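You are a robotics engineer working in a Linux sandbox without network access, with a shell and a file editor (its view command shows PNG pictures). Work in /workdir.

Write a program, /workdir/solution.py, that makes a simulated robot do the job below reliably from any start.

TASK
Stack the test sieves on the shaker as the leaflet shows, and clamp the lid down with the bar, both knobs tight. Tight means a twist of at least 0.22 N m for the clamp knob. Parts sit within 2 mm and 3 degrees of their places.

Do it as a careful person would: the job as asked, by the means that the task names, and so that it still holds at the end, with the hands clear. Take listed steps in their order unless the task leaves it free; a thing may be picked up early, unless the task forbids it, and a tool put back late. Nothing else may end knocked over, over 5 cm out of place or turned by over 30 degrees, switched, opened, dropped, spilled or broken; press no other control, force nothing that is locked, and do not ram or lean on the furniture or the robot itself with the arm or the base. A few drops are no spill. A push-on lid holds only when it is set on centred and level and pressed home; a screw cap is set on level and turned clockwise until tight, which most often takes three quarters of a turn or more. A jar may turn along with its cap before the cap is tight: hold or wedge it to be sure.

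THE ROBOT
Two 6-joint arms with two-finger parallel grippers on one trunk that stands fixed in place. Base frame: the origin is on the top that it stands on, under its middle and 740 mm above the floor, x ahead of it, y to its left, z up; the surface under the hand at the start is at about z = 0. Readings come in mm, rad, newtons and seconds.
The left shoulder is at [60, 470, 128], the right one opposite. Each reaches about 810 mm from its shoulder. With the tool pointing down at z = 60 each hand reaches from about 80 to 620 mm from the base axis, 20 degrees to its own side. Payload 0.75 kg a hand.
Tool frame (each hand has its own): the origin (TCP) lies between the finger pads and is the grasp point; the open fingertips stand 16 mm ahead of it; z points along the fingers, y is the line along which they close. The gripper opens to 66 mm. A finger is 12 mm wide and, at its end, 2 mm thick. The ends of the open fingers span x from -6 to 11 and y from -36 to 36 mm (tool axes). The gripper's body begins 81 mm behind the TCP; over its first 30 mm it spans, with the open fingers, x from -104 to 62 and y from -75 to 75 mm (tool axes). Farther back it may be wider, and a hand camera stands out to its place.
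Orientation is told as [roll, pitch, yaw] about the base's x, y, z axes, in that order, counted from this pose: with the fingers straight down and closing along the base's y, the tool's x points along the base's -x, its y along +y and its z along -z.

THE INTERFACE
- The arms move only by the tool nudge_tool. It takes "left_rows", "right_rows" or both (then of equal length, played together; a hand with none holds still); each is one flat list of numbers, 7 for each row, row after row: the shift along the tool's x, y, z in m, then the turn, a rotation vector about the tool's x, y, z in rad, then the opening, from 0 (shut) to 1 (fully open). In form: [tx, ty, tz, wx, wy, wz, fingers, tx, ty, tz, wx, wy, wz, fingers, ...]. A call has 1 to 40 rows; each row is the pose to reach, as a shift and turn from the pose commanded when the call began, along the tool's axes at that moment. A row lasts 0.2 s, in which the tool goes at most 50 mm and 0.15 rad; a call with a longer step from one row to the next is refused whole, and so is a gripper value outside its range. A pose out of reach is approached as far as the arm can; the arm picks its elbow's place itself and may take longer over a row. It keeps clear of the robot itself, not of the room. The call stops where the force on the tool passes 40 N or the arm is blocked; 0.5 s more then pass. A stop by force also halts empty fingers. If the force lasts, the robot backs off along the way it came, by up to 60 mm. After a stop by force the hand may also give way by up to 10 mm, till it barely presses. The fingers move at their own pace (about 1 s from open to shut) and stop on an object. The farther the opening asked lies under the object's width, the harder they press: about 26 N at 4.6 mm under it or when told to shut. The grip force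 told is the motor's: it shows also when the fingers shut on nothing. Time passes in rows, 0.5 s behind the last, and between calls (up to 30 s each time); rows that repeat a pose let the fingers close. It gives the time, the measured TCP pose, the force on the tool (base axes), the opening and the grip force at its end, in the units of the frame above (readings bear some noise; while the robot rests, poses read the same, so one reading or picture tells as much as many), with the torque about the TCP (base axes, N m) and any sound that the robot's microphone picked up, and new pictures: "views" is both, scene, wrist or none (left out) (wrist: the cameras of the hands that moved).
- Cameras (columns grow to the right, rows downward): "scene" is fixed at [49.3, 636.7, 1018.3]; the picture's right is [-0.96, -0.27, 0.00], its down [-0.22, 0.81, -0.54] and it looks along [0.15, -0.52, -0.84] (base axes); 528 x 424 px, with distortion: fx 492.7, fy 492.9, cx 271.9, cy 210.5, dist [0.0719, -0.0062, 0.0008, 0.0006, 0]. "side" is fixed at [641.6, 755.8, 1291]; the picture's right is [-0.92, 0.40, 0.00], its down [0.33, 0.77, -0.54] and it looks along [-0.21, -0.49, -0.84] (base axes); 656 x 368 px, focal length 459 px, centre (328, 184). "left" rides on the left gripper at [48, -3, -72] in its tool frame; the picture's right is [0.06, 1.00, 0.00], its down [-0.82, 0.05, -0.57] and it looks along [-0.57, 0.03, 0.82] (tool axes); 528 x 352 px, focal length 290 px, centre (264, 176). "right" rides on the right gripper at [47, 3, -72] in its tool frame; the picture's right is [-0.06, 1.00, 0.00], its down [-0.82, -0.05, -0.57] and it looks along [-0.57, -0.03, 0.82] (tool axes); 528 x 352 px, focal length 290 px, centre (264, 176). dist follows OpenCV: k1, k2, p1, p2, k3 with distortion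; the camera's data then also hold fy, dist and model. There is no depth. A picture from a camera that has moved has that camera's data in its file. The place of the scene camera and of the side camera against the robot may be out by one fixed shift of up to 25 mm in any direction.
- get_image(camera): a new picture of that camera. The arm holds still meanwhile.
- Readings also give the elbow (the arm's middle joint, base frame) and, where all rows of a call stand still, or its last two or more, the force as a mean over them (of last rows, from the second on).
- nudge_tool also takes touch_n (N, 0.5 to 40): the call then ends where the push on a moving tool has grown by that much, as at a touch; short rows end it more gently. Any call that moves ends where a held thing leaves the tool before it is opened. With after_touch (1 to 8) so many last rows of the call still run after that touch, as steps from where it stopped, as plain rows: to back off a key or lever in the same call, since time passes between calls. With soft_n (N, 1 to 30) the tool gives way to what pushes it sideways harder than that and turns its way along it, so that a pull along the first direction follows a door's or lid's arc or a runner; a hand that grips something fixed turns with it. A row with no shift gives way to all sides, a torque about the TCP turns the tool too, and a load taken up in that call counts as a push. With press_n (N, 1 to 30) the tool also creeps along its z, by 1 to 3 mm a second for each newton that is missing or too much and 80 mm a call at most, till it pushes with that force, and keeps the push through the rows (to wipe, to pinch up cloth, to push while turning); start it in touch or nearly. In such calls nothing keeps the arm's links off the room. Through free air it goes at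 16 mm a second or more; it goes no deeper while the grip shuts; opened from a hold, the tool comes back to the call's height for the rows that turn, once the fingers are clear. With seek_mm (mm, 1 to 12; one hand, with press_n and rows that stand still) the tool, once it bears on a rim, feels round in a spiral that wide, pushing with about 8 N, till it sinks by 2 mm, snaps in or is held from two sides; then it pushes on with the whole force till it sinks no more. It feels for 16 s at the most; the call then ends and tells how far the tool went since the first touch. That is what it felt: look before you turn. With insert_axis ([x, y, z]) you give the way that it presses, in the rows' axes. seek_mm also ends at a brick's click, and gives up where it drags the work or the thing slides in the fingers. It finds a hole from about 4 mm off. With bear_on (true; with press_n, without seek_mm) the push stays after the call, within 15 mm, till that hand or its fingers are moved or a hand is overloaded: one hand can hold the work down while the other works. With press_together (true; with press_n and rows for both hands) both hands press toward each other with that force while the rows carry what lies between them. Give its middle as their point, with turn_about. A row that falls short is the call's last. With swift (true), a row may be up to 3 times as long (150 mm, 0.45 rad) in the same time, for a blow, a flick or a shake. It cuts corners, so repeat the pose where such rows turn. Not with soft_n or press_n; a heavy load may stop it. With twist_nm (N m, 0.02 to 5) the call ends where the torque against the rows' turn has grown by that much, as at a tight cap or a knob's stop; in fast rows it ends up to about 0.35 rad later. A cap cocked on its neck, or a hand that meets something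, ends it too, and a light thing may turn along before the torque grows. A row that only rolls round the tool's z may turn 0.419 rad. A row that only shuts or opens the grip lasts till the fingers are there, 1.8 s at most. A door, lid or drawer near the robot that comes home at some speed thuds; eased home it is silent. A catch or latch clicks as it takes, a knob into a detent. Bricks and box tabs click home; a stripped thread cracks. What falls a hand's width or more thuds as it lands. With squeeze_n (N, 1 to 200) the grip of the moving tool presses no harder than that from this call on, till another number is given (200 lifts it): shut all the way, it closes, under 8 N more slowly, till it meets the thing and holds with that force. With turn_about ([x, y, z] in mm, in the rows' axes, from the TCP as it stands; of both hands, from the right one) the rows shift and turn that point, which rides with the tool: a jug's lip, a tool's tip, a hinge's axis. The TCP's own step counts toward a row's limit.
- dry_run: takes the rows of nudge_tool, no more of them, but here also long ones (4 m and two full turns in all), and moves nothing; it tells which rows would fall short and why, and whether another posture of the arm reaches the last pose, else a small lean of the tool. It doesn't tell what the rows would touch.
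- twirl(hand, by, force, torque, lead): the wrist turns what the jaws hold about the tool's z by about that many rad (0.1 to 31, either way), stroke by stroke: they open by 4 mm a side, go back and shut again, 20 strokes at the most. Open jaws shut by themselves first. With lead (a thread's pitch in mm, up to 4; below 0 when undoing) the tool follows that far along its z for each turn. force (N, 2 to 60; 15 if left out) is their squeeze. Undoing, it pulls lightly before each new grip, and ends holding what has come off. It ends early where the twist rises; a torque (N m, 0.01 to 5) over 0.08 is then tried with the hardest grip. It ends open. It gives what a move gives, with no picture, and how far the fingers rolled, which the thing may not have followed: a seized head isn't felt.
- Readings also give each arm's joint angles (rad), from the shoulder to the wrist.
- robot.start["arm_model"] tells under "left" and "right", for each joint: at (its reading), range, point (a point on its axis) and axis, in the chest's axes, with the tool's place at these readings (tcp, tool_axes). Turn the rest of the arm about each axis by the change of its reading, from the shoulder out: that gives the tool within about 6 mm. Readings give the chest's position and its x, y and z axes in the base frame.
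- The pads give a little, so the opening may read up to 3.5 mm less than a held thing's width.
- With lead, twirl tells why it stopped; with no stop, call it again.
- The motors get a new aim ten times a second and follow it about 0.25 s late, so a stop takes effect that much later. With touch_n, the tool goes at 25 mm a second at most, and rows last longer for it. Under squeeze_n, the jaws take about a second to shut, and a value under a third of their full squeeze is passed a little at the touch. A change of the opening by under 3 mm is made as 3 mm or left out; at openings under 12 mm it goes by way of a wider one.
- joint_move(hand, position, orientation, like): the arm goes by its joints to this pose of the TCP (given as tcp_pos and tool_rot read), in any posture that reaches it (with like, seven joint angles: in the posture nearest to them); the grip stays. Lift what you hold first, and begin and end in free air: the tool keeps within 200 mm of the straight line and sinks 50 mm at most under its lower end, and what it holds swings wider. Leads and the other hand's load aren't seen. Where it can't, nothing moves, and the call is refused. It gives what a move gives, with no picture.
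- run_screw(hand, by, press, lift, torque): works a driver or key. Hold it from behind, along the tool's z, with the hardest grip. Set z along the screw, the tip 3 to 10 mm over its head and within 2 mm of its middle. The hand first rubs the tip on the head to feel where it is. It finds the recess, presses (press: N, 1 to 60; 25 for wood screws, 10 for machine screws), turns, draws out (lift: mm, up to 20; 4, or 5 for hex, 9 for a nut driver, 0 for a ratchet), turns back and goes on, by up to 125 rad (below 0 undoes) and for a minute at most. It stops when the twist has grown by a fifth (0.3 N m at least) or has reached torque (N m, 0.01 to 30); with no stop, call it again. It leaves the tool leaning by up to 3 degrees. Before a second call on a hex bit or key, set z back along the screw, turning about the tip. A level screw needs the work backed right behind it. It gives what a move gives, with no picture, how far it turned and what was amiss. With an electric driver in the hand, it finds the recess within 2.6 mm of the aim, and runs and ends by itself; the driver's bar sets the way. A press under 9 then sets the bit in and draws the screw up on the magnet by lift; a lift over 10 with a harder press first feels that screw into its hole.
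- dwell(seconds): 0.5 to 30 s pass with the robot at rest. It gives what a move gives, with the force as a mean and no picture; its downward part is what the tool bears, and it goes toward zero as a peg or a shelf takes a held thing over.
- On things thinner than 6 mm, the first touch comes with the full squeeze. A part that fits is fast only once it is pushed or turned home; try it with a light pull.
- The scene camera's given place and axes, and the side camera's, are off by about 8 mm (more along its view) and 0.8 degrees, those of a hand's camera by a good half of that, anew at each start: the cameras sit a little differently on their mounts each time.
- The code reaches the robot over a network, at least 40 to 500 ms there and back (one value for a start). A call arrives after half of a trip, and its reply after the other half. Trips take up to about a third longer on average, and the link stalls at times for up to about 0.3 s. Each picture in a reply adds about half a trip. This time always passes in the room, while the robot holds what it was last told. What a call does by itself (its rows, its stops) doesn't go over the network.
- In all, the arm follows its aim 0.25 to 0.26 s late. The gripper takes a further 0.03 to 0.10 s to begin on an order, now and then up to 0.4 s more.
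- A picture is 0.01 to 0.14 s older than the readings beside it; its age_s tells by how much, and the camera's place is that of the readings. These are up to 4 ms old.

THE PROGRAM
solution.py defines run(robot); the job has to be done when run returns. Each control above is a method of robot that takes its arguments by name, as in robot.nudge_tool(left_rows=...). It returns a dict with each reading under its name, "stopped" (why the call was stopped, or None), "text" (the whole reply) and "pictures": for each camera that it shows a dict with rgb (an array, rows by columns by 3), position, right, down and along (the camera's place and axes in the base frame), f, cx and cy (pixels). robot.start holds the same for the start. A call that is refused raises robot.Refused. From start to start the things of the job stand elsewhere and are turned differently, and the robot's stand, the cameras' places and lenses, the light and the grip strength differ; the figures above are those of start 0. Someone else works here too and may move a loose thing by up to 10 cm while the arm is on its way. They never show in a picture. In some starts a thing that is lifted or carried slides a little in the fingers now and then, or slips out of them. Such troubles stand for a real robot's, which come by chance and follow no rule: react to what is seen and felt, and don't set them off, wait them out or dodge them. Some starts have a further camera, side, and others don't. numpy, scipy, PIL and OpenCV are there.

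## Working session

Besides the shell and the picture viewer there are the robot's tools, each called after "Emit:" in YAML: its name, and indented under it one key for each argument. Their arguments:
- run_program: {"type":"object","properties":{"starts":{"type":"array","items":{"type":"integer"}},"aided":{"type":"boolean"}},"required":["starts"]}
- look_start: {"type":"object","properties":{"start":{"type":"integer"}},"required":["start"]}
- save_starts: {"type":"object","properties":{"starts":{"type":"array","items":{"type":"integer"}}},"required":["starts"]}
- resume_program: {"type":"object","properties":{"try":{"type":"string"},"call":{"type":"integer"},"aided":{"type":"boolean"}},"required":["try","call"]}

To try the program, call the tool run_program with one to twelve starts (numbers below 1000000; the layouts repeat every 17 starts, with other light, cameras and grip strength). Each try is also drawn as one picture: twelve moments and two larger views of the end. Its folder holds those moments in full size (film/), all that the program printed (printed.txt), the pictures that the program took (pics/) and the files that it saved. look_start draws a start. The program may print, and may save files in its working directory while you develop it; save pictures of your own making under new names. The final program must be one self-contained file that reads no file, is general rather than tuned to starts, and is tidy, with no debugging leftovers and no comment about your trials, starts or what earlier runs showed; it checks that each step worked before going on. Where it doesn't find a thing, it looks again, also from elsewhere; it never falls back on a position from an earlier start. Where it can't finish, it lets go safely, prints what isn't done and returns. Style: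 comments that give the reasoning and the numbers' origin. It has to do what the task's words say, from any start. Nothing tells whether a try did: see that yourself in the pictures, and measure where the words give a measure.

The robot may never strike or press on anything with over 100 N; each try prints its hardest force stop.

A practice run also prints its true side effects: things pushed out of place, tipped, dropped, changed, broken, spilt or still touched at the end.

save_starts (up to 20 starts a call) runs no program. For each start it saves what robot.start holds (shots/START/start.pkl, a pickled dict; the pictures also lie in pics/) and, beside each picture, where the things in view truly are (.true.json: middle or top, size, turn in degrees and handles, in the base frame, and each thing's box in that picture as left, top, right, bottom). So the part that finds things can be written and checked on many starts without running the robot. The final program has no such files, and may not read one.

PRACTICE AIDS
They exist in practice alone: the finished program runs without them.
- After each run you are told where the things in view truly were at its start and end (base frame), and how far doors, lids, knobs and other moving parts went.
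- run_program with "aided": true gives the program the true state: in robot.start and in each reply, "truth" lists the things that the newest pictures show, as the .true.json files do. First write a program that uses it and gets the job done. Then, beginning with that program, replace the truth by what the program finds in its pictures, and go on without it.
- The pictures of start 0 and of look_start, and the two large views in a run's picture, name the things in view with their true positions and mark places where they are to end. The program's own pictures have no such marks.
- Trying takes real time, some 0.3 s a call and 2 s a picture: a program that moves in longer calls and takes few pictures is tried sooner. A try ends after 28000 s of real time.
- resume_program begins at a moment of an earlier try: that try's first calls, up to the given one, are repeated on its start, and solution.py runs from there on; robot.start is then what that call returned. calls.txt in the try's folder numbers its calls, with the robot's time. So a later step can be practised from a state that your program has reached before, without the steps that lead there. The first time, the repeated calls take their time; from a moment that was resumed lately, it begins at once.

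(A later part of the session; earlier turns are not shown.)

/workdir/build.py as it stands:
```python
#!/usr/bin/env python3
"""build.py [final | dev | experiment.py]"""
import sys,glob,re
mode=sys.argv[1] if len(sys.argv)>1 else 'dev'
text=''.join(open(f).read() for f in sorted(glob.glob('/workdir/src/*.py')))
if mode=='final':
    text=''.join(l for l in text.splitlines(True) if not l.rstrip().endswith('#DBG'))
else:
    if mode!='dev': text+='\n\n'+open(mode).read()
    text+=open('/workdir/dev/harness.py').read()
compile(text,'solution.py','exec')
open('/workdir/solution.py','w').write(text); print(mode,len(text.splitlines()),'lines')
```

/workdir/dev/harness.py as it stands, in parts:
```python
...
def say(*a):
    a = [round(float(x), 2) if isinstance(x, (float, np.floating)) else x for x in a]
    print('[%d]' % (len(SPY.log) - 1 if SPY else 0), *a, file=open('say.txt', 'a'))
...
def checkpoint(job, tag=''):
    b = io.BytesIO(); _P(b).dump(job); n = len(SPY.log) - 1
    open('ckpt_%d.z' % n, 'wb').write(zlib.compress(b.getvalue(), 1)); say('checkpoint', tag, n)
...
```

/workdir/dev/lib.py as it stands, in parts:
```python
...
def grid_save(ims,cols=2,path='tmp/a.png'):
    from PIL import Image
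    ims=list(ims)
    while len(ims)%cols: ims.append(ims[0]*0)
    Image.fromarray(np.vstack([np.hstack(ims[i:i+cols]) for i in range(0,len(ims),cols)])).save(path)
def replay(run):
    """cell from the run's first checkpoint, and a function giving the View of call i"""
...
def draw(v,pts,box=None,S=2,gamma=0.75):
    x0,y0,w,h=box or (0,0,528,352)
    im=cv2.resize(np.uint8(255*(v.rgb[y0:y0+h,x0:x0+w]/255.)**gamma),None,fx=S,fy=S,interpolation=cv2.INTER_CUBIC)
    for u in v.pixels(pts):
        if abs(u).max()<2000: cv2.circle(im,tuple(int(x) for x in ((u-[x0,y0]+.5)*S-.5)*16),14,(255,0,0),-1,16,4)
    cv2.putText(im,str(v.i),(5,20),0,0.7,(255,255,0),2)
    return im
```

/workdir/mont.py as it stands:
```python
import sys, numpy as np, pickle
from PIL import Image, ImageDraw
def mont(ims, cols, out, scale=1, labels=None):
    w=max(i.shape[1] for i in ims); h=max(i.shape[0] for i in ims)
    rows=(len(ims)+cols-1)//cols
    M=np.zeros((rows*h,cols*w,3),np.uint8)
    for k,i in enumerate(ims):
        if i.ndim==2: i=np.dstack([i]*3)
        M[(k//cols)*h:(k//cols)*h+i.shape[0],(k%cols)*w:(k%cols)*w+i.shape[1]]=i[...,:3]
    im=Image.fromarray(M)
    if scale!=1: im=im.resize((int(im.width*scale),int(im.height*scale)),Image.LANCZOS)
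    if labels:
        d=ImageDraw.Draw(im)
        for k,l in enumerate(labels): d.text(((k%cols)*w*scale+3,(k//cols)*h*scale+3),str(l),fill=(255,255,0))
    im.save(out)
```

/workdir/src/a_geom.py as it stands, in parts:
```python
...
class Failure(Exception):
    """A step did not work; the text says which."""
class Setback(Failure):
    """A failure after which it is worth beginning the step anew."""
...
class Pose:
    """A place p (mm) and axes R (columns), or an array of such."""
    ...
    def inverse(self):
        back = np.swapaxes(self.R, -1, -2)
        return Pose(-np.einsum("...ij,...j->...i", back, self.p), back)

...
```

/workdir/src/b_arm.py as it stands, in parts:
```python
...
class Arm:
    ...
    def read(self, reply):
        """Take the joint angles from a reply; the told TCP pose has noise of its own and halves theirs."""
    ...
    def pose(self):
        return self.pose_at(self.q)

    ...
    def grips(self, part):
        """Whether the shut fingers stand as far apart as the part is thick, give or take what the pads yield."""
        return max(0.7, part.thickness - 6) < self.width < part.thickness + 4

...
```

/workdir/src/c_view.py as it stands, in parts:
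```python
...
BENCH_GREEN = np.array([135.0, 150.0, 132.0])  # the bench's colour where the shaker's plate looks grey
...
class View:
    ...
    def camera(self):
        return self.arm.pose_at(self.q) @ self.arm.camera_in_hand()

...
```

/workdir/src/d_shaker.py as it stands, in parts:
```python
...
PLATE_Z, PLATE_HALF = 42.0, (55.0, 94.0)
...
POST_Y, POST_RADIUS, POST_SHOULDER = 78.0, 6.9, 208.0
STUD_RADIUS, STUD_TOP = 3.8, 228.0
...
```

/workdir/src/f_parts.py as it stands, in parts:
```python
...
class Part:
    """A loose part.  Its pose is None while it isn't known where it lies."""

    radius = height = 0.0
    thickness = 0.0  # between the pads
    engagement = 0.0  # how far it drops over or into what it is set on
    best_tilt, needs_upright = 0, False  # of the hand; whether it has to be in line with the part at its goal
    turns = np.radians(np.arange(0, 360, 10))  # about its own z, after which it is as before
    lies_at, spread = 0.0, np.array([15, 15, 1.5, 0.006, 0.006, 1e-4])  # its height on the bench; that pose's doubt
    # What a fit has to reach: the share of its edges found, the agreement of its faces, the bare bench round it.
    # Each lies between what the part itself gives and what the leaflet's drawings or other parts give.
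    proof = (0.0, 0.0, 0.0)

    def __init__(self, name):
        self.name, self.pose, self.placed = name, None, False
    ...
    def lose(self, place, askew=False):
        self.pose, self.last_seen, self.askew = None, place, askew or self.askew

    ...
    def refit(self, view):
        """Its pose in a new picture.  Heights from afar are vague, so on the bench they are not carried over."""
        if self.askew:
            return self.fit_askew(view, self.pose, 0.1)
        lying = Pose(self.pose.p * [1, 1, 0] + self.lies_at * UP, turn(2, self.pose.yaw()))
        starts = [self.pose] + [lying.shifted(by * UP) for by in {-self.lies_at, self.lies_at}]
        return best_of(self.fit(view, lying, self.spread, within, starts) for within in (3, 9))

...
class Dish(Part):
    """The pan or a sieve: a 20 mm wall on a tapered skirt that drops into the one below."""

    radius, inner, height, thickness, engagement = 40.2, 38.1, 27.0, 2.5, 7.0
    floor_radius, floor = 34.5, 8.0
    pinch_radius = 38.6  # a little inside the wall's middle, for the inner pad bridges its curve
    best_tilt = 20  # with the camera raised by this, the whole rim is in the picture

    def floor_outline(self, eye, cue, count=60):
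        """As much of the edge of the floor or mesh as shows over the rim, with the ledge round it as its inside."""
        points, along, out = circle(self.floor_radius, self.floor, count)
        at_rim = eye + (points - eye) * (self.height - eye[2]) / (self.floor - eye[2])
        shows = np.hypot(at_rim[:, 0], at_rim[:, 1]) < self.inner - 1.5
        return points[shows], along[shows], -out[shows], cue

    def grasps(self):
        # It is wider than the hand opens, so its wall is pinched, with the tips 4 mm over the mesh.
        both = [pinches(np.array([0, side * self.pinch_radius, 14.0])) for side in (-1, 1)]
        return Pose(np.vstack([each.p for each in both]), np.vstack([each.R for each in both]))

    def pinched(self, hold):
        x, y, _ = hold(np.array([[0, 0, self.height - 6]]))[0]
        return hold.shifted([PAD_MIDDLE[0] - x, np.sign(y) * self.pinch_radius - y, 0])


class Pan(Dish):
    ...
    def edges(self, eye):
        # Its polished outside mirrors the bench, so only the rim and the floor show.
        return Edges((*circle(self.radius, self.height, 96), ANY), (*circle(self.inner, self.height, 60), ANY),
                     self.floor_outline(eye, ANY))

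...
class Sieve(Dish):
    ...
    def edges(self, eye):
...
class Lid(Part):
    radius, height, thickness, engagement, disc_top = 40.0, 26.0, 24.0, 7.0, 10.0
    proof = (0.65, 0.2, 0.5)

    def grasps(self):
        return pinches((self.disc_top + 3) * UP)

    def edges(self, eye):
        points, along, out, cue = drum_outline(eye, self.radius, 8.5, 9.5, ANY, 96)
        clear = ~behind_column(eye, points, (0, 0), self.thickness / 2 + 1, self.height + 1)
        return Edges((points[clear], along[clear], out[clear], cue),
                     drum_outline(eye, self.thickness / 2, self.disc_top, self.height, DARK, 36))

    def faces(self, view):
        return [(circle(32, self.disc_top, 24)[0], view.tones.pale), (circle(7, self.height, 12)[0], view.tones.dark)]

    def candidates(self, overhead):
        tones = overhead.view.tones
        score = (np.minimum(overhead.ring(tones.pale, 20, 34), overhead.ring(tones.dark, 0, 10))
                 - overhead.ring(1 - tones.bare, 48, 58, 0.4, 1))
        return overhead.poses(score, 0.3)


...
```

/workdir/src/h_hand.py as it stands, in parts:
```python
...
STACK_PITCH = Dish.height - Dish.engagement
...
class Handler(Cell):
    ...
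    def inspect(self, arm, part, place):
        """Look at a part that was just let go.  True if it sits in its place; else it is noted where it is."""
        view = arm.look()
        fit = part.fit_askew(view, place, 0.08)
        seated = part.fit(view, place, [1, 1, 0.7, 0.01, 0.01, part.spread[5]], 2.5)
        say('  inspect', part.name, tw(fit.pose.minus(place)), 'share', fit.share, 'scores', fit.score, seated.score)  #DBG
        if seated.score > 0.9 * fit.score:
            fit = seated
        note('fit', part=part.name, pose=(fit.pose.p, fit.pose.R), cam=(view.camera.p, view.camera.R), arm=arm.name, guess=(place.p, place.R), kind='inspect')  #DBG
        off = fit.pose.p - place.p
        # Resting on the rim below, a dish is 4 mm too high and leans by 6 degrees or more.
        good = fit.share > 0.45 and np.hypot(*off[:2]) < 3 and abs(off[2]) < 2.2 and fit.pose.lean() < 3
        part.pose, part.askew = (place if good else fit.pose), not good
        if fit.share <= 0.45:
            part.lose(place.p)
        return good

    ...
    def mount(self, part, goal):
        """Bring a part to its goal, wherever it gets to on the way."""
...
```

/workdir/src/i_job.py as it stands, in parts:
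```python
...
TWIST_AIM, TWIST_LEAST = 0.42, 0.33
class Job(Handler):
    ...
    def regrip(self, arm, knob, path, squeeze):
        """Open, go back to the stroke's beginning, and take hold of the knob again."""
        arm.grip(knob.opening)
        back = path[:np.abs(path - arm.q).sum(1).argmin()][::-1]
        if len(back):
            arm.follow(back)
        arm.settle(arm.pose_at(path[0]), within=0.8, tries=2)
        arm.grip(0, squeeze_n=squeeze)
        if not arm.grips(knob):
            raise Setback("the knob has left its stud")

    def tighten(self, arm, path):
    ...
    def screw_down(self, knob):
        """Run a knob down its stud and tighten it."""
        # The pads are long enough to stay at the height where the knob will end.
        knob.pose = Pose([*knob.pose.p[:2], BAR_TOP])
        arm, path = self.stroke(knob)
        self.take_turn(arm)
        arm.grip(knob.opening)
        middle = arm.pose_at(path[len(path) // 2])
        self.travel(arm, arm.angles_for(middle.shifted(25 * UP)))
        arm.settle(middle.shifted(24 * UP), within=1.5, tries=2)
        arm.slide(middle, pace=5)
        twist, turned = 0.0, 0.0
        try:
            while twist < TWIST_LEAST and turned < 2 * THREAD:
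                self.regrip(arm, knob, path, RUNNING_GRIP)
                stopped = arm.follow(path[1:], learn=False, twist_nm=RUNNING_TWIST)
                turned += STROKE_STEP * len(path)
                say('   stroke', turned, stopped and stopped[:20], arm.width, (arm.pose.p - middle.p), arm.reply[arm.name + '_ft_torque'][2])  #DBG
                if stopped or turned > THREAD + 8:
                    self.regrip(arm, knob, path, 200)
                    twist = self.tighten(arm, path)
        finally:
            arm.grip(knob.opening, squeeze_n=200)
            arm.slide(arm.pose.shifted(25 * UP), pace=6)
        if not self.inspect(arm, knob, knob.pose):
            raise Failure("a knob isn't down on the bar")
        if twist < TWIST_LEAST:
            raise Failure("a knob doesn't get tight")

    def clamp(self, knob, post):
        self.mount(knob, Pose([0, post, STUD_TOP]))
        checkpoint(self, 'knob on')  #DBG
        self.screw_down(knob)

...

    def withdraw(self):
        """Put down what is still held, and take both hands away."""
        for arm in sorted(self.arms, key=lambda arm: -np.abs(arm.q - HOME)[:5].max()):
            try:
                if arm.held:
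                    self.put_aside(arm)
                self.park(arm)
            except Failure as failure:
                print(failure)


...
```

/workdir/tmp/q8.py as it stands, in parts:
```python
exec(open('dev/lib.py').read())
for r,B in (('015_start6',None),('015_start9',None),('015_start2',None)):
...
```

View /workdir/runs/022_start0/film.png

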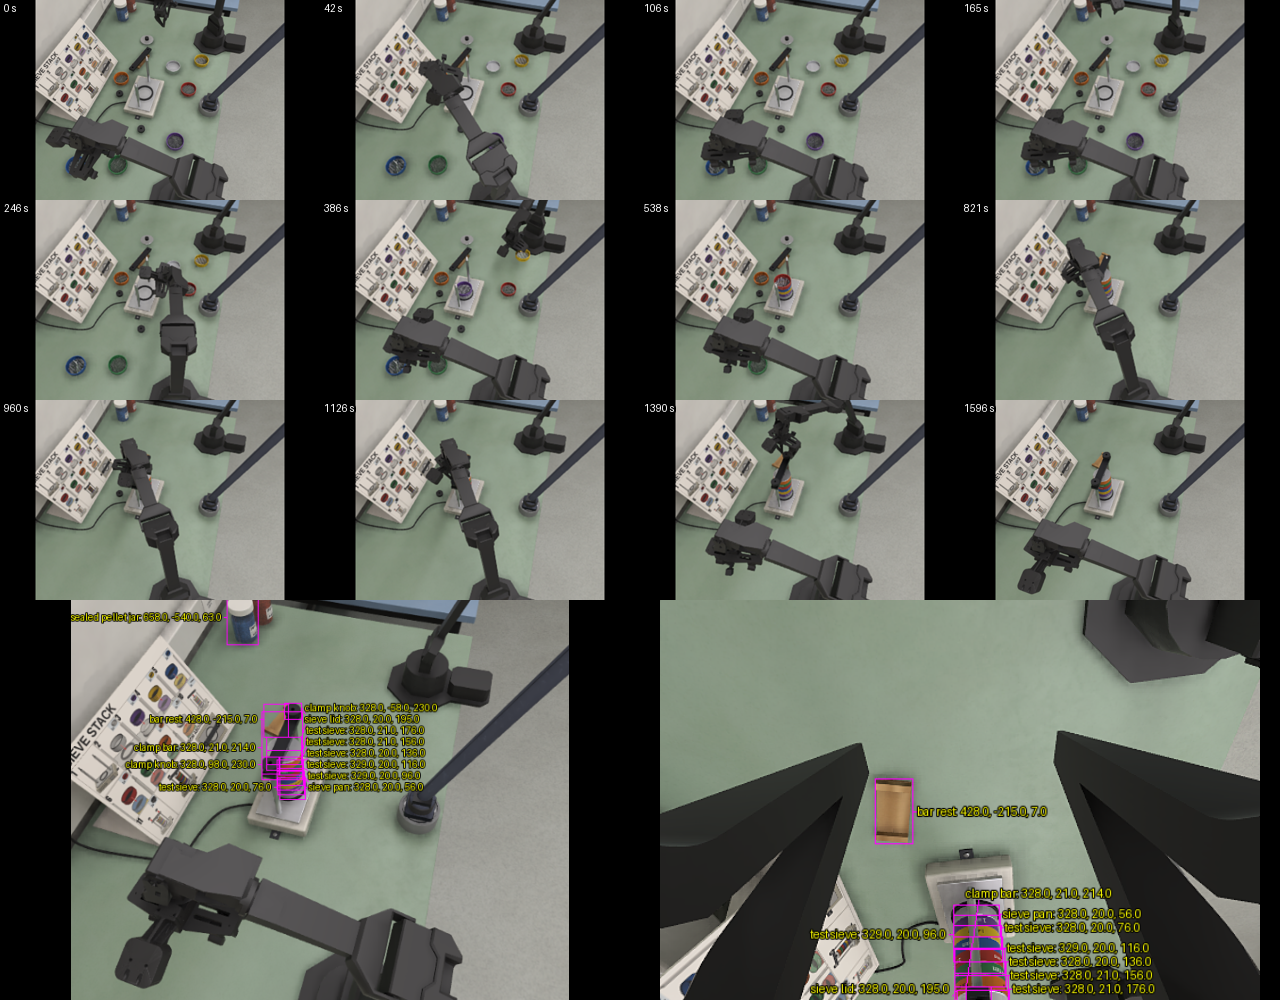

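```bash
cd /workdir; python - <<'E'
p='src/i_job.py'; s=open(p).read()
a=s.index("    def clamp(self, knob, post):"); b=s.index("    def withdraw(self):")
s=s[:a]+'''    def clamp(self, post):
        """Bring a knob to a post and screw it tight; set it on anew if it falls off or doesn't take the thread."""
        # The knob that is on this post already, or else the loose one that lies most to its side.
        knob = max(self.knobs, key=lambda knob: post * knob.pose.p[1] * (1e3 if knob.placed else 1) if knob.pose else 0)
        for _ in range(4):
            try:
                if not knob.placed:
                    self.mount(knob, Pose([0, post, STUD_TOP]))
                    checkpoint(self, 'knob on')  #DBG
                return self.screw_down(knob)
            except Setback as setback:
                print("%s; trying again" % setback)
                say('SETBACK', setback)  #DBG
        raise Failure("a knob could not be screwed tight")

    def steps(self):
        """The job as the leaflet gives it: what to do, and how."""
        yield "find the parts", self.survey
        for index, part in enumerate(self.dishes + [self.lid]):
            yield "set the %s on" % part.name, partial(self.mount, part, Pose([0, 0, PLATE_Z + index * STACK_PITCH]))
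        yield "lay the bar over the lid", partial(self.mount, self.bar, Pose([0, 0, POST_SHOULDER]))
        yield "screw the left knob tight", partial(self.clamp, POST_Y)
        yield "screw the right knob tight", partial(self.clamp, -POST_Y)
        # Pulling the bar's other end down may have eased it.
        yield "check the left knob again", partial(self.clamp, POST_Y)

'''+s[b:]
s=s.replace('''        if not arm.grips(knob):
            raise Setback("the knob has left its stud")''','''        if not arm.grips(knob):
            knob.lose(knob.pose.p, askew=True)
            raise Setback("the knob has left its stud")''')
s=s.replace('''        if not self.inspect(arm, knob, knob.pose):
            raise Failure("a knob isn't down on the bar")
        if twist < TWIST_LEAST:
            raise Failure("a knob doesn't get tight")''','''        knob.placed = self.inspect(arm, knob, knob.pose)
        if not knob.placed:
            raise Setback("the knob isn't down on the bar")
        if twist < TWIST_LEAST:
            raise Setback("the knob isn't tight yet")''')
open(p,'w').write(s)
p='src/f_parts.py'; s=open(p).read()
s=s.replace('''        self.pose, self.last_seen, self.askew = None, place, askew or self.askew''','''        self.pose, self.placed, self.last_seen, self.askew = None, False, place, askew or self.askew''')
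s=s.replace('''    best_tilt, needs_upright = 0, False''','''    seated_within = 4.0  # mm of its place's height: half of what it would stand too high otherwise
    best_tilt, needs_upright = 0, False''')
s=s.replace('''    best_tilt = 20  # with''','''    seated_within = 2.2  # resting on the rim below, a dish is 4 mm too high and leans by 6 degrees or more
    best_tilt = 20  # with''')
s=s.replace('''    proof = (0.65, 0.2, 0.5)''','''    seated_within, proof = Dish.seated_within, (0.65, 0.2, 0.5)''')
open(p,'w').write(s)
p='src/h_hand.py'; s=open(p).read()
s=s.replace('''        # Resting on the rim below, a dish is 4 mm too high and leans by 6 degrees or more.
''','').replace("abs(off[2]) < 2.2 and","abs(off[2]) < part.seated_within and")
open(p,'w').write(s)
E
./build.py dev; grep -h -B8 -A14 "SETBACK.*slipped" runs/02[01]*/say.txt runs/01[5-9]*/say.txt | grep -vE '^\[[0-9]+\]       ' | cut -c1-170 | head -40; grep -h SETBACK runs/021*/say.txt | sed 's/^\[[0-9]*\]//' | sort | uniq -c
```

```text
dev 1951 lines
[229]   pick orange sieve [ 0.2   0.04  0.37  0.06 -0.18  0.  ] [158.46 -75.11   1.24]
[230]    at [ 0.21  0.32  1.18 -0.04 -0.1  -0.06]
[231]    width 2.5 26.4
[232]    !! nudge_tool stopped in row 10 (right hand): the held thing left the tool; the commanded pose is now the measured one []
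[232] SETBACK the orange sieve slipped out of the fingers
[235]    found orange sieve [149.68 -69.53  -9.81] 2.87
[235] PLAN orange sieve 24.15 24.15 right tilt 20 to [  0.   0. 162.]
[238]   pick orange sieve [-2.03 -3.31 10.85  2.11 -1.98  0.  ] [147.65 -72.84   1.04]
     10  SETBACK the orange sieve is not where it was
      1  SETBACK the orange sieve slipped out of the fingers
      1  SETBACK the purple sieve is not where it was
     11  SETBACK the red sieve is not where it was
```

Emit:
run_program:
  starts: [1,3,4,5,6,7,8,9]
  aided: true

```text
start 1: the program ran to its end; ended at 1618 s after 643 calls; force stops 0; side effects: none; picture: runs/023_start1/film.png
truly, at the start (base frame, mm): sieve pan middle [364.0, -228.0, 14.0], turned 112.0 degrees; test sieve middle [133.0, 39.0, 14.0], turned -24.0 degrees; test sieve middle [188.0, -386.0, 14.0], turned 77.0 degrees; test sieve middle [336.0, 156.0, 14.0], turned -78.0 degrees; test sieve middle [225.0, -200.0, 14.0], turned 28.0 degrees; test sieve middle [137.0, 248.0, 14.0], turned -87.0 degrees; test sieve middle [497.0, 276.0, 14.0], turned 157.0 degrees; sieve lid middle [349.0, -358.0, 13.0], turned 102.0 degrees; clamp bar middle [511.0, -361.0, 6.0], turned -179.0 degrees; clamp knob middle [346.0, 322.0, 10.0], turned -22.0 degrees; clamp knob middle [266.0, 324.0, 10.0], turned 86.0 degrees; bar rest middle [463.0, -280.0, 7.0], turned -90.0 degrees
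truly, at the end (base frame, mm): sieve pan middle [328.0, -29.0, 56.0], turned -127.0 degrees; test sieve middle [329.0, -29.0, 76.0], turned -5.0 degrees; test sieve middle [329.0, -29.0, 96.0], turned -39.0 degrees; test sieve middle [328.0, -29.0, 116.0], turned 43.0 degrees; test sieve middle [328.0, -30.0, 136.0], turned -132.0 degrees; test sieve middle [327.0, -30.0, 156.0], turned 43.0 degrees; test sieve middle [327.0, -30.0, 176.0], turned -164.0 degrees; sieve lid middle [327.0, -31.0, 195.0], turned -58.0 degrees; clamp bar middle [329.0, -29.0, 214.0], turned -90.0 degrees; clamp knob middle [328.0, -108.0, 230.0], turned 153.0 degrees; clamp knob middle [328.0, 48.0, 230.0], turned -124.0 degrees; bar rest middle [463.0, -280.0, 7.0], turned -90.0 degrees
the yellow sieve slipped out of the fingers; trying again
The sieves are stacked and the lid is clamped.

start 3: the program ran to its end; ended at 1040 s after 372 calls; force stops 0; side effects: none; picture: runs/023_start3/film.png
truly, at the start (base frame, mm): sieve pan middle [363.0, -58.0, 14.0], turned 179.0 degrees; test sieve middle [105.0, 158.0, 14.0], turned 76.0 degrees; test sieve middle [165.0, 38.0, 14.0], turned 121.0 degrees; test sieve middle [572.0, 511.0, 14.0], turned -66.0 degrees; test sieve middle [168.0, -248.0, 14.0], turned 142.0 degrees; test sieve middle [336.0, 530.0, 14.0], turned -56.0 degrees; test sieve middle [383.0, 332.0, 14.0], turned 1.0 degrees; sieve lid middle [289.0, -177.0, 13.0], turned 7.0 degrees; clamp bar middle [473.0, -171.0, 20.0], turned -91.0 degrees; clamp knob middle [217.0, 400.0, 10.0], turned -13.0 degrees; clamp knob middle [279.0, 305.0, 10.0], turned -73.0 degrees; bar rest middle [473.0, -171.0, 7.0], turned -91.0 degrees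; leaflet middle [666.0, 137.0, 133.0], turned -88.0 degrees
truly, at the end (base frame, mm): sieve pan middle [327.0, 121.0, 56.0], turned 17.0 degrees; test sieve middle [327.0, 121.0, 76.0], turned -122.0 degrees; test sieve middle [327.0, 120.0, 96.0], turned -108.0 degrees; test sieve middle [328.0, 120.0, 116.0], turned -149.0 degrees; test sieve middle [328.0, 119.0, 136.0], turned -127.0 degrees; test sieve middle [328.0, 119.0, 156.0], turned -76.0 degrees; test sieve middle [328.0, 120.0, 176.0], turned 42.0 degrees; sieve lid middle [328.0, 120.0, 195.0], turned 7.0 degrees; clamp bar middle [473.0, -171.0, 20.0], turned -91.0 degrees; clamp knob middle [217.0, 400.0, 10.0], turned -13.0 degrees; clamp knob middle [279.0, 305.0, 10.0], turned -73.0 degrees; sealed pellet jar middle [638.0, -540.0, 63.0], turned -84.0 degrees; sealed pellet jar middle [658.0, -440.0, 63.0], turned -85.0 degrees
the blue sieve is not where it was; trying again
the bar is not where it was; trying again
the bar is not where it was; trying again
the bar is not where it was; trying again
the bar is not where it was; trying again
the bar is not where it was; trying again
the bar is not where it was; trying again
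the bar is not where it was; trying again
the bar is not where it was; trying again
the bar is not where it was; trying again
the bar is not where it was; trying again
Stopped: the bar could not be put in its place.  Not done: lay the bar over the lid; screw the left knob tight; screw the right knob tight; check the left knob again.

start 4: the program ran to its end; ended at 1317 s after 531 calls; force stops 0; side effects: none; picture: runs/023_start4/film.png
truly, at the start (base frame, mm): sieve pan middle [337.0, -286.0, 14.0], turned -18.0 degrees; test sieve middle [212.0, -231.0, 14.0], turned -34.0 degrees; test sieve middle [246.0, -419.0, 14.0], turned 56.0 degrees; test sieve middle [412.0, 279.0, 14.0], turned 84.0 degrees; test sieve middle [153.0, 18.0, 14.0], turned 163.0 degrees; test sieve middle [275.0, 331.0, 14.0], turned -90.0 degrees; test sieve middle [401.0, 133.0, 14.0], turned 176.0 degrees; sieve lid middle [360.0, -455.0, 13.0], turned 176.0 degrees; clamp bar middle [563.0, -397.0, 8.0], turned -13.0 degrees; clamp knob middle [547.0, 240.0, 10.0], turned 179.0 degrees; clamp knob middle [476.0, -44.0, 10.0], turned 6.0 degrees; bar rest middle [476.0, -389.0, 7.0], turned -70.0 degrees; sealed pellet jar middle [658.0, -640.0, 63.0], turned -85.0 degrees
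truly, at the end (base frame, mm): sieve pan middle [328.0, -81.0, 56.0], turned 111.0 degrees; test sieve middle [328.0, -80.0, 76.0], turned -15.0 degrees; test sieve middle [328.0, -80.0, 96.0], turned 56.0 degrees; test sieve middle [328.0, -80.0, 116.0], turned -57.0 degrees; test sieve middle [328.0, -80.0, 136.0], turned -151.0 degrees; test sieve middle [328.0, -81.0, 156.0], turned 29.0 degrees; test sieve middle [327.0, -80.0, 176.0], turned -132.0 degrees; sieve lid middle [327.0, -80.0, 195.0], turned 76.0 degrees; clamp bar middle [329.0, -80.0, 214.0], turned 90.0 degrees; clamp knob middle [328.0, -2.0, 230.0], turned -161.0 degrees; clamp knob middle [228.0, 70.0, 10.0], turned -24.0 degrees; bar rest middle [476.0, -389.0, 7.0], turned -70.0 degrees
the green sieve slipped out of the fingers; trying again
no free way for the right arm; trying again
no free way for the right arm; trying again
no free way for the right arm; trying again
no free way for the right arm; trying again
no free way for the right arm; trying again
no free way for the right arm; trying again
no free way for the right arm; trying again
no free way for the right arm; trying again
no free way for the right arm; trying again
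Stopped: the knob could not be put in its place.  Not done: screw the right knob tight; check the left knob again.

start 5: the program ran to its end; ended at 1616 s after 643 calls; force stops 0; side effects: none; picture: runs/023_start5/film.png
truly, at the start (base frame, mm): sieve pan middle [300.0, -192.0, 14.0], turned 175.0 degrees; test sieve middle [516.0, 377.0, 14.0], turned -177.0 degrees; test sieve middle [217.0, -325.0, 14.0], turned -49.0 degrees; test sieve middle [406.0, 437.0, 14.0], turned 100.0 degrees; test sieve middle [178.0, -172.0, 14.0], turned 138.0 degrees; test sieve middle [132.0, 322.0, 14.0], turned -166.0 degrees; test sieve middle [178.0, 5.0, 14.0], turned 59.0 degrees; sieve lid middle [369.0, -381.0, 13.0], turned 50.0 degrees; clamp bar middle [483.0, -35.0, 6.0], turned 102.0 degrees; clamp knob middle [448.0, 266.0, 10.0], turned -166.0 degrees; clamp knob middle [251.0, 406.0, 10.0], turned -25.0 degrees; bar rest middle [463.0, -230.0, 7.0], turned -90.0 degrees; leaflet middle [645.0, -64.0, 133.0], turned -88.0 degrees
truly, at the end (base frame, mm): sieve pan middle [328.0, 20.0, 56.0], turned 37.0 degrees; test sieve middle [328.0, 20.0, 76.0], turned -59.0 degrees; test sieve middle [328.0, 20.0, 96.0], turned 90.0 degrees; test sieve middle [328.0, 20.0, 116.0], turned -161.0 degrees; test sieve middle [328.0, 20.0, 136.0], turned -51.0 degrees; test sieve middle [328.0, 20.0, 156.0], turned 24.0 degrees; test sieve middle [328.0, 20.0, 176.0], turned -20.0 degrees; sieve lid middle [328.0, 20.0, 195.0], turned -50.0 degrees; clamp bar middle [329.0, 21.0, 214.0], turned 90.0 degrees; clamp knob middle [328.0, -58.0, 230.0], turned -54.0 degrees; clamp knob middle [328.0, 98.0, 230.0], turned -7.0 degrees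; bar rest middle [463.0, -230.0, 7.0], turned -90.0 degrees; sealed pellet jar middle [658.0, -540.0, 63.0], turned -85.0 degrees
the fingers missed the bar; trying again
The sieves are stacked and the lid is clamped.

start 6: the program ran to its end; ended at 923 s after 394 calls; force stops 0; side effects: none; picture: runs/023_start6/film.png
truly, at the start (base frame, mm): sieve pan middle [326.0, -92.0, 14.0], turned -7.0 degrees; test sieve middle [121.0, 187.0, 14.0], turned -135.0 degrees; test sieve middle [283.0, -346.0, 14.0], turned -19.0 degrees; test sieve middle [469.0, 453.0, 14.0], turned -65.0 degrees; test sieve middle [190.0, -34.0, 14.0], turned 72.0 degrees; test sieve middle [268.0, 366.0, 14.0], turned 76.0 degrees; test sieve middle [482.0, 36.0, 14.0], turned -11.0 degrees; sieve lid middle [319.0, -211.0, 13.0], turned -81.0 degrees; clamp bar middle [519.0, -221.0, 9.0], turned -42.0 degrees; clamp knob middle [457.0, 554.0, 10.0], turned 4.0 degrees; clamp knob middle [169.0, 318.0, 10.0], turned 83.0 degrees; bar rest middle [478.0, -172.0, 7.0], turned -99.0 degrees
truly, at the end (base frame, mm): sieve pan middle [328.0, 120.0, 56.0], turned 43.0 degrees; test sieve middle [329.0, 119.0, 76.0], turned 16.0 degrees; test sieve middle [329.0, 118.0, 96.0], turned -137.0 degrees; test sieve middle [329.0, 119.0, 116.0], turned 15.0 degrees; test sieve middle [328.0, 120.0, 136.0], turned -128.0 degrees; test sieve middle [328.0, 120.0, 156.0], turned 145.0 degrees; test sieve middle [328.0, 119.0, 176.0], turned 38.0 degrees; sieve lid middle [328.0, 120.0, 195.0], turned -91.0 degrees; clamp bar middle [519.0, -221.0, 9.0], turned -42.0 degrees; clamp knob middle [457.0, 554.0, 10.0], turned 4.0 degrees; clamp knob middle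 [169.0, 318.0, 10.0], turned 83.0 degrees; sealed pellet jar middle [638.0, -540.0, 63.0], turned -84.0 degrees; sealed pellet jar middle [658.0, -440.0, 63.0], turned -85.0 degrees
the bar is not where it was; trying again
the bar is not where it was; trying again
the bar is not where it was; trying again
the bar is not where it was; trying again
the bar is not where it was; trying again
the bar is not where it was; trying again
the bar is not where it was; trying again
the bar is not where it was; trying again
the bar is not where it was; trying again
the bar is not where it was; trying again
Stopped: the bar could not be put in its place.  Not done: lay the bar over the lid; screw the left knob tight; screw the right knob tight; check the left knob again.

start 7: the program ran to its end; ended at 1619 s after 667 calls; force stops 0; side effects: none; picture: runs/023_start7/film.png
truly, at the start (base frame, mm): sieve pan middle [145.0, 49.0, 14.0], turned -13.0 degrees; test sieve middle [159.0, 223.0, 14.0], turned 103.0 degrees; test sieve middle [127.0, -159.0, 14.0], turned 76.0 degrees; test sieve middle [394.0, 426.0, 14.0], turned -19.0 degrees; test sieve middle [323.0, -135.0, 14.0], turned 6.0 degrees; test sieve middle [239.0, 446.0, 14.0], turned 114.0 degrees; test sieve middle [451.0, 280.0, 14.0], turned -85.0 degrees; sieve lid middle [424.0, -288.0, 13.0], turned 5.0 degrees; clamp bar middle [575.0, -222.0, 6.0], turned 63.0 degrees; clamp knob middle [467.0, 77.0, 10.0], turned 53.0 degrees; clamp knob middle [339.0, 302.0, 10.0], turned -7.0 degrees; bar rest middle [463.0, -130.0, 7.0], turned -90.0 degrees; leaflet middle [644.0, 151.0, 133.0], turned -84.0 degrees
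truly, at the end (base frame, mm): sieve pan middle [328.0, 120.0, 56.0], turned -32.0 degrees; test sieve middle [327.0, 120.0, 76.0], turned -99.0 degrees; test sieve middle [328.0, 120.0, 96.0], turned -23.0 degrees; test sieve middle [328.0, 120.0, 116.0], turned -148.0 degrees; test sieve middle [328.0, 120.0, 136.0], turned -103.0 degrees; test sieve middle [328.0, 120.0, 156.0], turned 125.0 degrees; test sieve middle [328.0, 119.0, 176.0], turned 175.0 degrees; sieve lid middle [328.0, 120.0, 195.0], turned 45.0 degrees; clamp bar middle [328.0, 119.0, 214.0], turned -90.0 degrees; clamp knob middle [328.0, 42.0, 230.0], turned 118.0 degrees; clamp knob middle [328.0, 198.0, 230.0], turned 4.0 degrees; sealed pellet jar middle [638.0, -540.0, 63.0], turned -84.0 degrees; sealed pellet jar middle [658.0, -440.0, 63.0], turned -85.0 degrees
The sieves are stacked and the lid is clamped.

start 8: the program ran to its end; ended at 899 s after 379 calls; force stops 0; side effects: none; picture: runs/023_start8/film.png
truly, at the start (base frame, mm): sieve pan middle [234.0, -182.0, 14.0], turned -1.0 degrees; test sieve middle [68.0, 146.0, 14.0], turned -173.0 degrees; test sieve middle [185.0, -295.0, 14.0], turned -156.0 degrees; test sieve middle [395.0, 206.0, 14.0], turned 3.0 degrees; test sieve middle [110.0, -132.0, 14.0], turned -85.0 degrees; test sieve middle [205.0, 387.0, 14.0], turned -62.0 degrees; test sieve middle [202.0, 153.0, 14.0], turned -4.0 degrees; sieve lid middle [230.0, -415.0, 13.0], turned -10.0 degrees; clamp bar middle [408.0, -216.0, 15.0], turned -95.0 degrees; clamp knob middle [405.0, -57.0, 10.0], turned 40.0 degrees; clamp knob middle [309.0, 239.0, 10.0], turned 85.0 degrees; bar rest middle [417.0, -330.0, 7.0],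 turned -93.0 degrees; leaflet middle [592.0, -99.0, 133.0], turned -93.0 degrees
truly, at the end (base frame, mm): sieve pan middle [278.0, -30.0, 56.0], turned 137.0 degrees; test sieve middle [278.0, -30.0, 76.0], turned -175.0 degrees; test sieve middle [278.0, -29.0, 96.0], turned 142.0 degrees; test sieve middle [279.0, -29.0, 116.0], turned 74.0 degrees; test sieve middle [278.0, -30.0, 136.0], turned -64.0 degrees; test sieve middle [278.0, -30.0, 156.0], turned 78.0 degrees; test sieve middle [278.0, -30.0, 176.0], turned 26.0 degrees; sieve lid middle [279.0, -29.0, 195.0], turned -120.0 degrees; clamp bar middle [405.0, -216.0, 15.0], turned -95.0 degrees; clamp knob middle [405.0, -57.0, 10.0], turned 40.0 degrees; clamp knob middle [309.0, 239.0, 10.0], turned 85.0 degrees; bar rest middle [416.0, -330.0, 7.0], turned -92.0 degrees; sealed pellet jar middle [608.0, -590.0, 63.0], turned -85.0 degrees; sealed pellet jar middle [588.0, -690.0, 63.0], turned -84.0 degrees
the fingers missed the bar; trying again
the bar is not where it was; trying again
the bar is not where it was; trying again
the fingers missed the bar; trying again
the bar is not where it was; trying again
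the fingers missed the bar; trying again

start 9: the program ran to its end; ended at 1014 s after 410 calls; force stops 0; side effects: none; picture: runs/023_start9/film.png
truly, at the start (base frame, mm): sieve pan middle [111.0, -131.0, 14.0], turned 160.0 degrees; test sieve middle [444.0, 339.0, 14.0], turned -88.0 degrees; test sieve middle [249.0, -114.0, 14.0], turned -22.0 degrees; test sieve middle [372.0, 461.0, 14.0], turned 77.0 degrees; test sieve middle [291.0, -238.0, 14.0], turned 160.0 degrees; test sieve middle [224.0, 482.0, 14.0], turned 20.0 degrees; test sieve middle [164.0, 75.0, 14.0], turned 18.0 degrees; sieve lid middle [577.0, -166.0, 13.0], turned 94.0 degrees; clamp bar middle [442.0, -286.0, 14.0], turned 87.0 degrees; clamp knob middle [504.0, 481.0, 10.0], turned -145.0 degrees; clamp knob middle [445.0, 127.0, 10.0], turned 116.0 degrees; bar rest middle [452.0, -168.0, 7.0], turned -96.0 degrees
truly, at the end (base frame, mm): sieve pan middle [328.0, 120.0, 56.0], turned 60.0 degrees; test sieve middle [328.0, 120.0, 76.0], turned 163.0 degrees; test sieve middle [328.0, 121.0, 96.0], turned 101.0 degrees; test sieve middle [328.0, 121.0, 116.0], turned -70.0 degrees; test sieve middle [328.0, 120.0, 136.0], turned -80.0 degrees; test sieve middle [328.0, 120.0, 156.0], turned 20.0 degrees; test sieve middle [328.0, 119.0, 176.0], turned 88.0 degrees; sieve lid middle [328.0, 120.0, 195.0], turned -106.0 degrees; clamp bar middle [442.0, -286.0, 14.0], turned 87.0 degrees; clamp knob middle [504.0, 481.0, 10.0], turned -145.0 degrees; clamp knob middle [445.0, 127.0, 10.0], turned 116.0 degrees; sealed pellet jar middle [638.0, -540.0, 63.0], turned -84.0 degrees; sealed pellet jar middle [658.0, -440.0, 63.0], turned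 -85.0 degrees
the bar is not where it was; trying again
the bar is not where it was; trying again
the bar is not where it was; trying again
the bar is not where it was; trying again
the bar is not where it was; trying again
the bar is not where it was; trying again
the bar is not where it was; trying again
the bar is not where it was; trying again
the bar is not where it was; trying again
the bar is not where it was; trying again
Stopped: the bar could not be put in its place.  Not done: lay the bar over the lid; screw the left knob tight; screw the right knob tight; check the left knob again.
```

```bash
cd /workdir; for s in 3 6 8 9; do echo == $s; sed -n '/set the lid on/,$p' runs/023_start$s/say.txt | grep -E 'bar|SETBACK|width|Error|line' | head -12 | cut -c1-170; done; tail -12 runs/023_start8/say.txt | cut -c1-160
```

```text
== 3
[313] PLAN bar -1.0 24.13 right tilt 0 to [ -50. -175.    0.]
[317]       bar [ 144.61 -291.7    14.34] lean 0.56 share 0.78 iv 0.62 ag 1.0 br 1.0 
[317]       bar [ 147.55 -280.81   34.82] lean 6.52 share 0.7 iv 0.59 ag 1.0 br 1.0 new
[317]       bar [ 145.1  -350.     21.51] lean 11.24 share 0.39 iv 1.0 ag 0.69 br 1.0 new
[317]   pick bar None None
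[317] SETBACK the bar is not where it was
[320]       bar [ 146.02 -291.52   11.14] lean 2.81 share 1.0 iv 1.0 ag 1.0 br 0.36 new
[320]       bar [-220.21 -513.17    5.84] lean 2.95 share 0.22 iv 0.74 ag 0.59 br 0.0 new
[320]       bar [ 149.41 -340.63    5.64] lean 0.9 share 0.61 iv 1.0 ag 0.77 br 1.0 new
[320]    found bar [ 146.02 -291.52   11.14] 2.81
[320] PLAN bar -1.0 24.13 right tilt 0 to [ -50. -175.    0.]
[323]       bar [ 144.75 -291.26   15.8 ] lean 1.34 share 0.75 iv 0.62 ag 0.97 br 1.0 
== 6
[334] PLAN bar -1.0 24.13 right tilt 0 to [ -50. -175.    0.]
[339]       bar [ 192.56 -341.61    6.96] lean 1.22 share 0.96 iv 0.62 ag 0.36 br 0.58 
[339]   pick bar None None
[339] SETBACK the bar is not where it was
[342]       bar [ 191.69 -341.35    3.35] lean 4.18 share 0.99 iv 1.0 ag 1.0 br 0.65 new
[342]       bar [ 238.44 -381.31   -1.81] lean 1.99 share 0.59 iv 0.9 ag 0.69 br 0.9 new
[342]    found bar [ 191.69 -341.35    3.35] 4.18
[342] PLAN bar -1.0 24.13 right tilt 0 to [ -50. -175.    0.]
[345]       bar [ 191.91 -341.3     6.37] lean 1.14 share 0.96 iv 0.62 ag 0.27 br 0.58 
[345]   pick bar None None
[345] SETBACK the bar is not where it was
[348]       bar [ 191.67 -341.03    3.43] lean 4.33 share 0.99 iv 1.0 ag 1.0 br 0.65 new
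== 8
[281] PLAN bar 22.6 22.6 right tilt 0 to [  0.   0. 208.]
[285]       bar [ 130.14 -195.66   25.74] lean 8.95 share 0.87 iv 0.58 ag 1.0 br 1.0 
[285]   pick bar [-0.31 -9.78 12.25 -6.19  1.73 -0.17] [ 130.14 -195.66   25.74]
[287]       bar [ 130.66 -195.16   21.95] lean 7.95 share 0.86 iv 0.62 ag 1.0 br 1.0 
[287]   pick bar [ 0.52  0.5  -3.79  1.02  0.13  0.13] [ 130.66 -195.16   21.95]
[289]    width 0.0 23.9
[291] SETBACK the fingers missed the bar
[294]       bar [ 133.27 -190.2    19.54] lean 11.84 share 0.69 iv 1.0 ag 0.82 br 0.8 new
[294]       bar [ 461.62 -322.46    4.98] lean 39.31 share 1.0 iv 0.76 ag 0.16 br 0.77 new
[294]       bar [133.08 -92.76   8.33] lean 11.48 share 0.27 iv 1.0 ag 0.59 br 1.0 new
[294]       bar [ 133.84 -211.57   60.33] lean 28.27 share 0.81 iv 1.0 ag 0.86 br 0.77 new
[294]       bar [ 429.51 -335.37   46.93] lean 43.47 share 1.0 iv 0.69 ag 0.1 br 0.76 new
== 9
[327] PLAN bar -1.0 24.13 right tilt 0 to [ -50. -175.    0.]
[332]       bar [ 113.29 -405.4    13.3 ] lean 1.74 share 0.77 iv 0.61 ag 0.84 br 0.7 
[332]       bar [ 113.9  -407.95   20.94] lean 1.87 share 0.7 iv 0.6 ag 0.84 br 0.89 new
[332]       bar [ 115.73 -370.19   24.92] lean 2.21 share 0.58 iv 0.73 ag 0.63 br 0.87 new
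[332]   pick bar None None
[332] SETBACK the bar is not where it was
[335]       bar [ 113.01 -408.14   16.94] lean 0.86 share 0.64 iv 1.0 ag 0.54 br 0.97 new
[337]       bar [ 113.63 -405.06    6.99] lean 2.51 share 1.0 iv 1.0 ag 1.0 br 1.0 new
[337]    found bar [ 113.63 -405.06    6.99] 2.51
[337] PLAN bar -1.0 24.13 right tilt 0 to [ -50. -175.    0.]
[340]       bar [ 113.43 -405.41   12.18] lean 2.53 share 0.81 iv 0.6 ag 0.93 br 0.68 
[340]   pick bar [-0.2  -0.35  5.19  0.46 -1.49  1.6 ] [ 113.43 -405.41   12.18]
                                                                              ~~~~~~~~~~~~~~~^^^^^^^^^^^^^^^^^^^^^^
  File "solution.py", line 1173, in candidates
    dark, seen = sample(overhead.view.tones.dark, overhead.uv)[::2, ::2].copy(), overhead.seen[::2, ::2].copy()
                 ~~~~~~^^^^^^^^^^^^^^^^^^^^^^^^^^^^^^^^^^^^^^^
  File "solution.py", line 359, in sample
    return cv2.remap(image, uv[..., 0], uv[..., 1], cv2.INTER_LINEAR, borderMode=cv2.BORDER_REPLICATE)
           ~~~~~~~~~^^^^^^^^^^^^^^^^^^^^^^^^^^^^^^^^^^^^^^^^^^^^^^^^^^^^^^^^^^^^^^^^^^^^^^^^^^^^^^^^^^
cv2.error: OpenCV(4.12.0) /io/opencv/modules/imgproc/src/imgwarp.cpp:1703: error: (-215:Assertion failed) !_map1.empty() in function 'remap'


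[379] checkpoint failure 379
[379] cpu 59.26 time 898.9
```

```bash
cd /workdir; cat > tmp/v1.py <<'E'
exec(open('dev/lib.py').read())
ims=[]
for run,i in (('023_start3',317),('023_start6',339),('023_start8',285),('023_start9',332)):
    c,L,N,view=replay(run); v=view(i)
    t=[t for t in v.truth if t['name']=='clamp bar']; print(run,t)
    ims.append(draw(v,np.zeros((0,3)),S=1.25,gamma=0.6))
grid_save(ims,2)
E
python tmp/v1.py
```

```text
023_start3 [{'name': 'clamp bar', 'centre': [473.0, -171.0, 20.0], 'size': [190.0, 30.0, 12.0], 'yaw': -91.0, 'tilt': 0, 'foot_top_z': [14.0, 26.0]}]
023_start6 [{'name': 'clamp bar', 'centre': [519.0, -221.0, 9.0], 'size': [190.0, 30.0, 12.0], 'yaw': -42.0, 'tilt': 2, 'foot_top_z': [0.0, 18.0]}]
023_start8 [{'name': 'clamp bar', 'centre': [408.0, -216.0, 15.0], 'size': [190.0, 30.0, 12.0], 'yaw': -95.0, 'tilt': 5, 'foot_top_z': [0.0, 29.0]}]
023_start9 [{'name': 'clamp bar', 'centre': [442.0, -286.0, 14.0], 'size': [190.0, 30.0, 12.0], 'yaw': 87.0, 'tilt': 5, 'foot_top_z': [0.0, 29.0]}]
```

View /workdir/tmp/a.png

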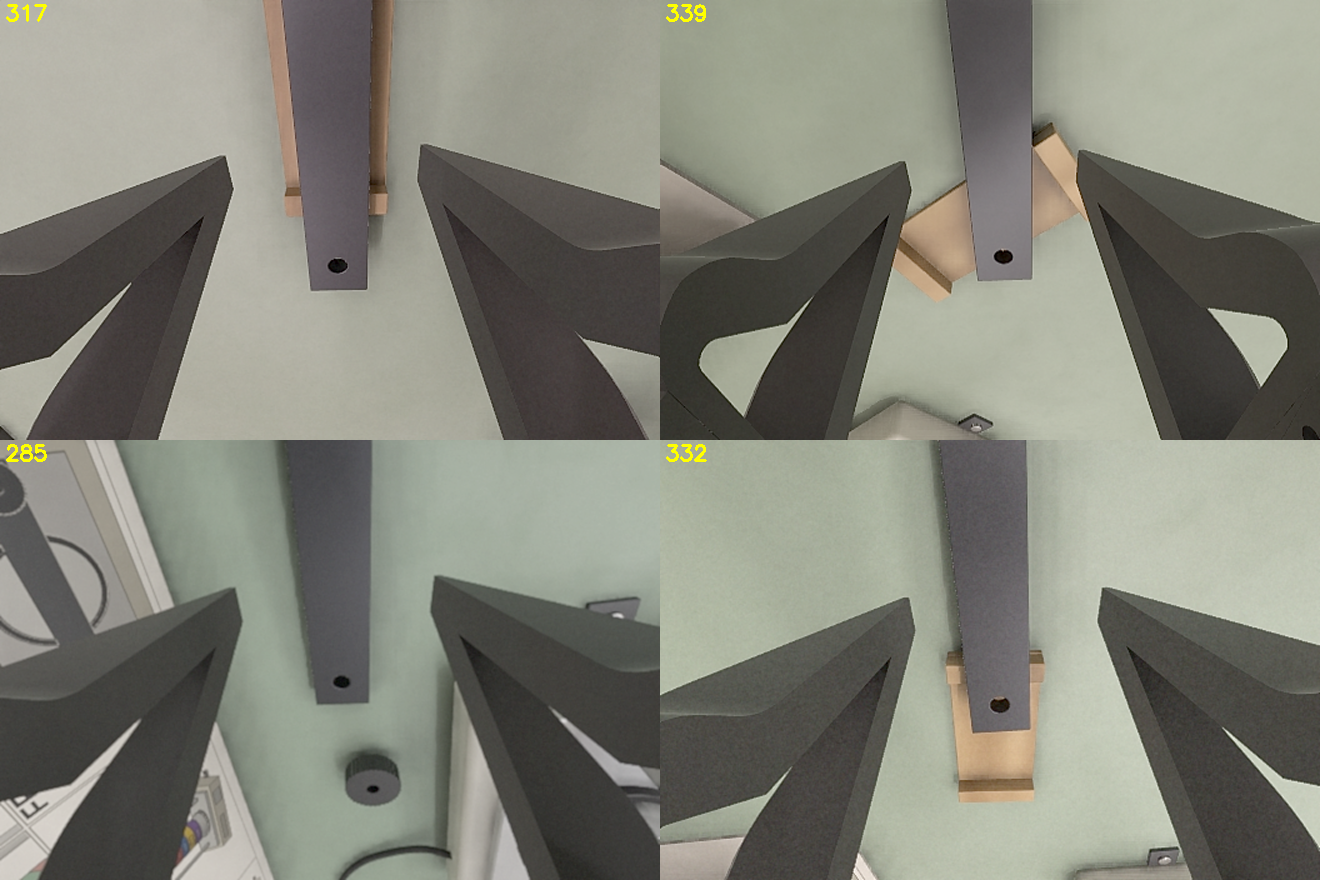

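```bash
cd /workdir; cat > tmp/v1.py <<'E'
exec(open('dev/lib.py').read())
ims=[]
for run,i in (('023_start3',317),('023_start6',339),('023_start8',285),('023_start9',332)):
    c,L,N,view=replay(run); v=view(i)
    f=c.bar.refit(v); e=c.bar.edges(f.pose.inverse()(v.camera.p[None])[0])
    ims.append(draw(v,f.pose(e.points),box=(215,0,110,260),S=3,gamma=0.55))
    im=v.image*(BENCH_GREEN/v.arm.bench_colour)
    if '8' in run[-1] or '9' in run[-1]:
        for u in list(range(228,250,1)): print(u,im[58:63,u].mean(0).round(),end=' ')
        print()
grid_save(ims,4)
E
python tmp/v1.py
```

```text
228 [58. 64. 56.] 229 [47. 52. 45.] 230 [41. 46. 39.] 231 [39. 43. 36.] 232 [36. 40. 34.] 233 [35. 38. 32.] 234 [33. 35. 32.] 235 [34. 34. 33.] 236 [34. 34. 35.] 237 [33. 33. 36.] 238 [33. 33. 36.] 239 [33. 33. 36.] 240 [33. 33. 37.] 241 [34. 34. 37.] 242 [34. 34. 37.] 243 [34. 35. 37.] 244 [35. 35. 38.] 245 [35. 35. 39.] 246 [35. 36. 39.] 247 [35. 35. 39.] 248 [35. 35. 39.] 249 [36. 36. 39.] 
228 [41. 45. 38.] 229 [42. 45. 41.] 230 [37. 38. 37.] 231 [38. 39. 40.] 232 [39. 40. 43.] 233 [40. 40. 44.] 234 [41. 41. 44.] 235 [42. 41. 44.] 236 [41. 41. 44.] 237 [41. 41. 44.] 238 [43. 42. 46.] 239 [43. 43. 45.] 240 [41. 41. 43.] 241 [40. 40. 43.] 242 [39. 40. 42.] 243 [40. 41. 43.] 244 [40. 41. 44.] 245 [41. 42. 44.] 246 [43. 43. 46.] 247 [43. 43. 46.] 248 [41. 42. 44.] 249 [40. 41. 44.] 
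```

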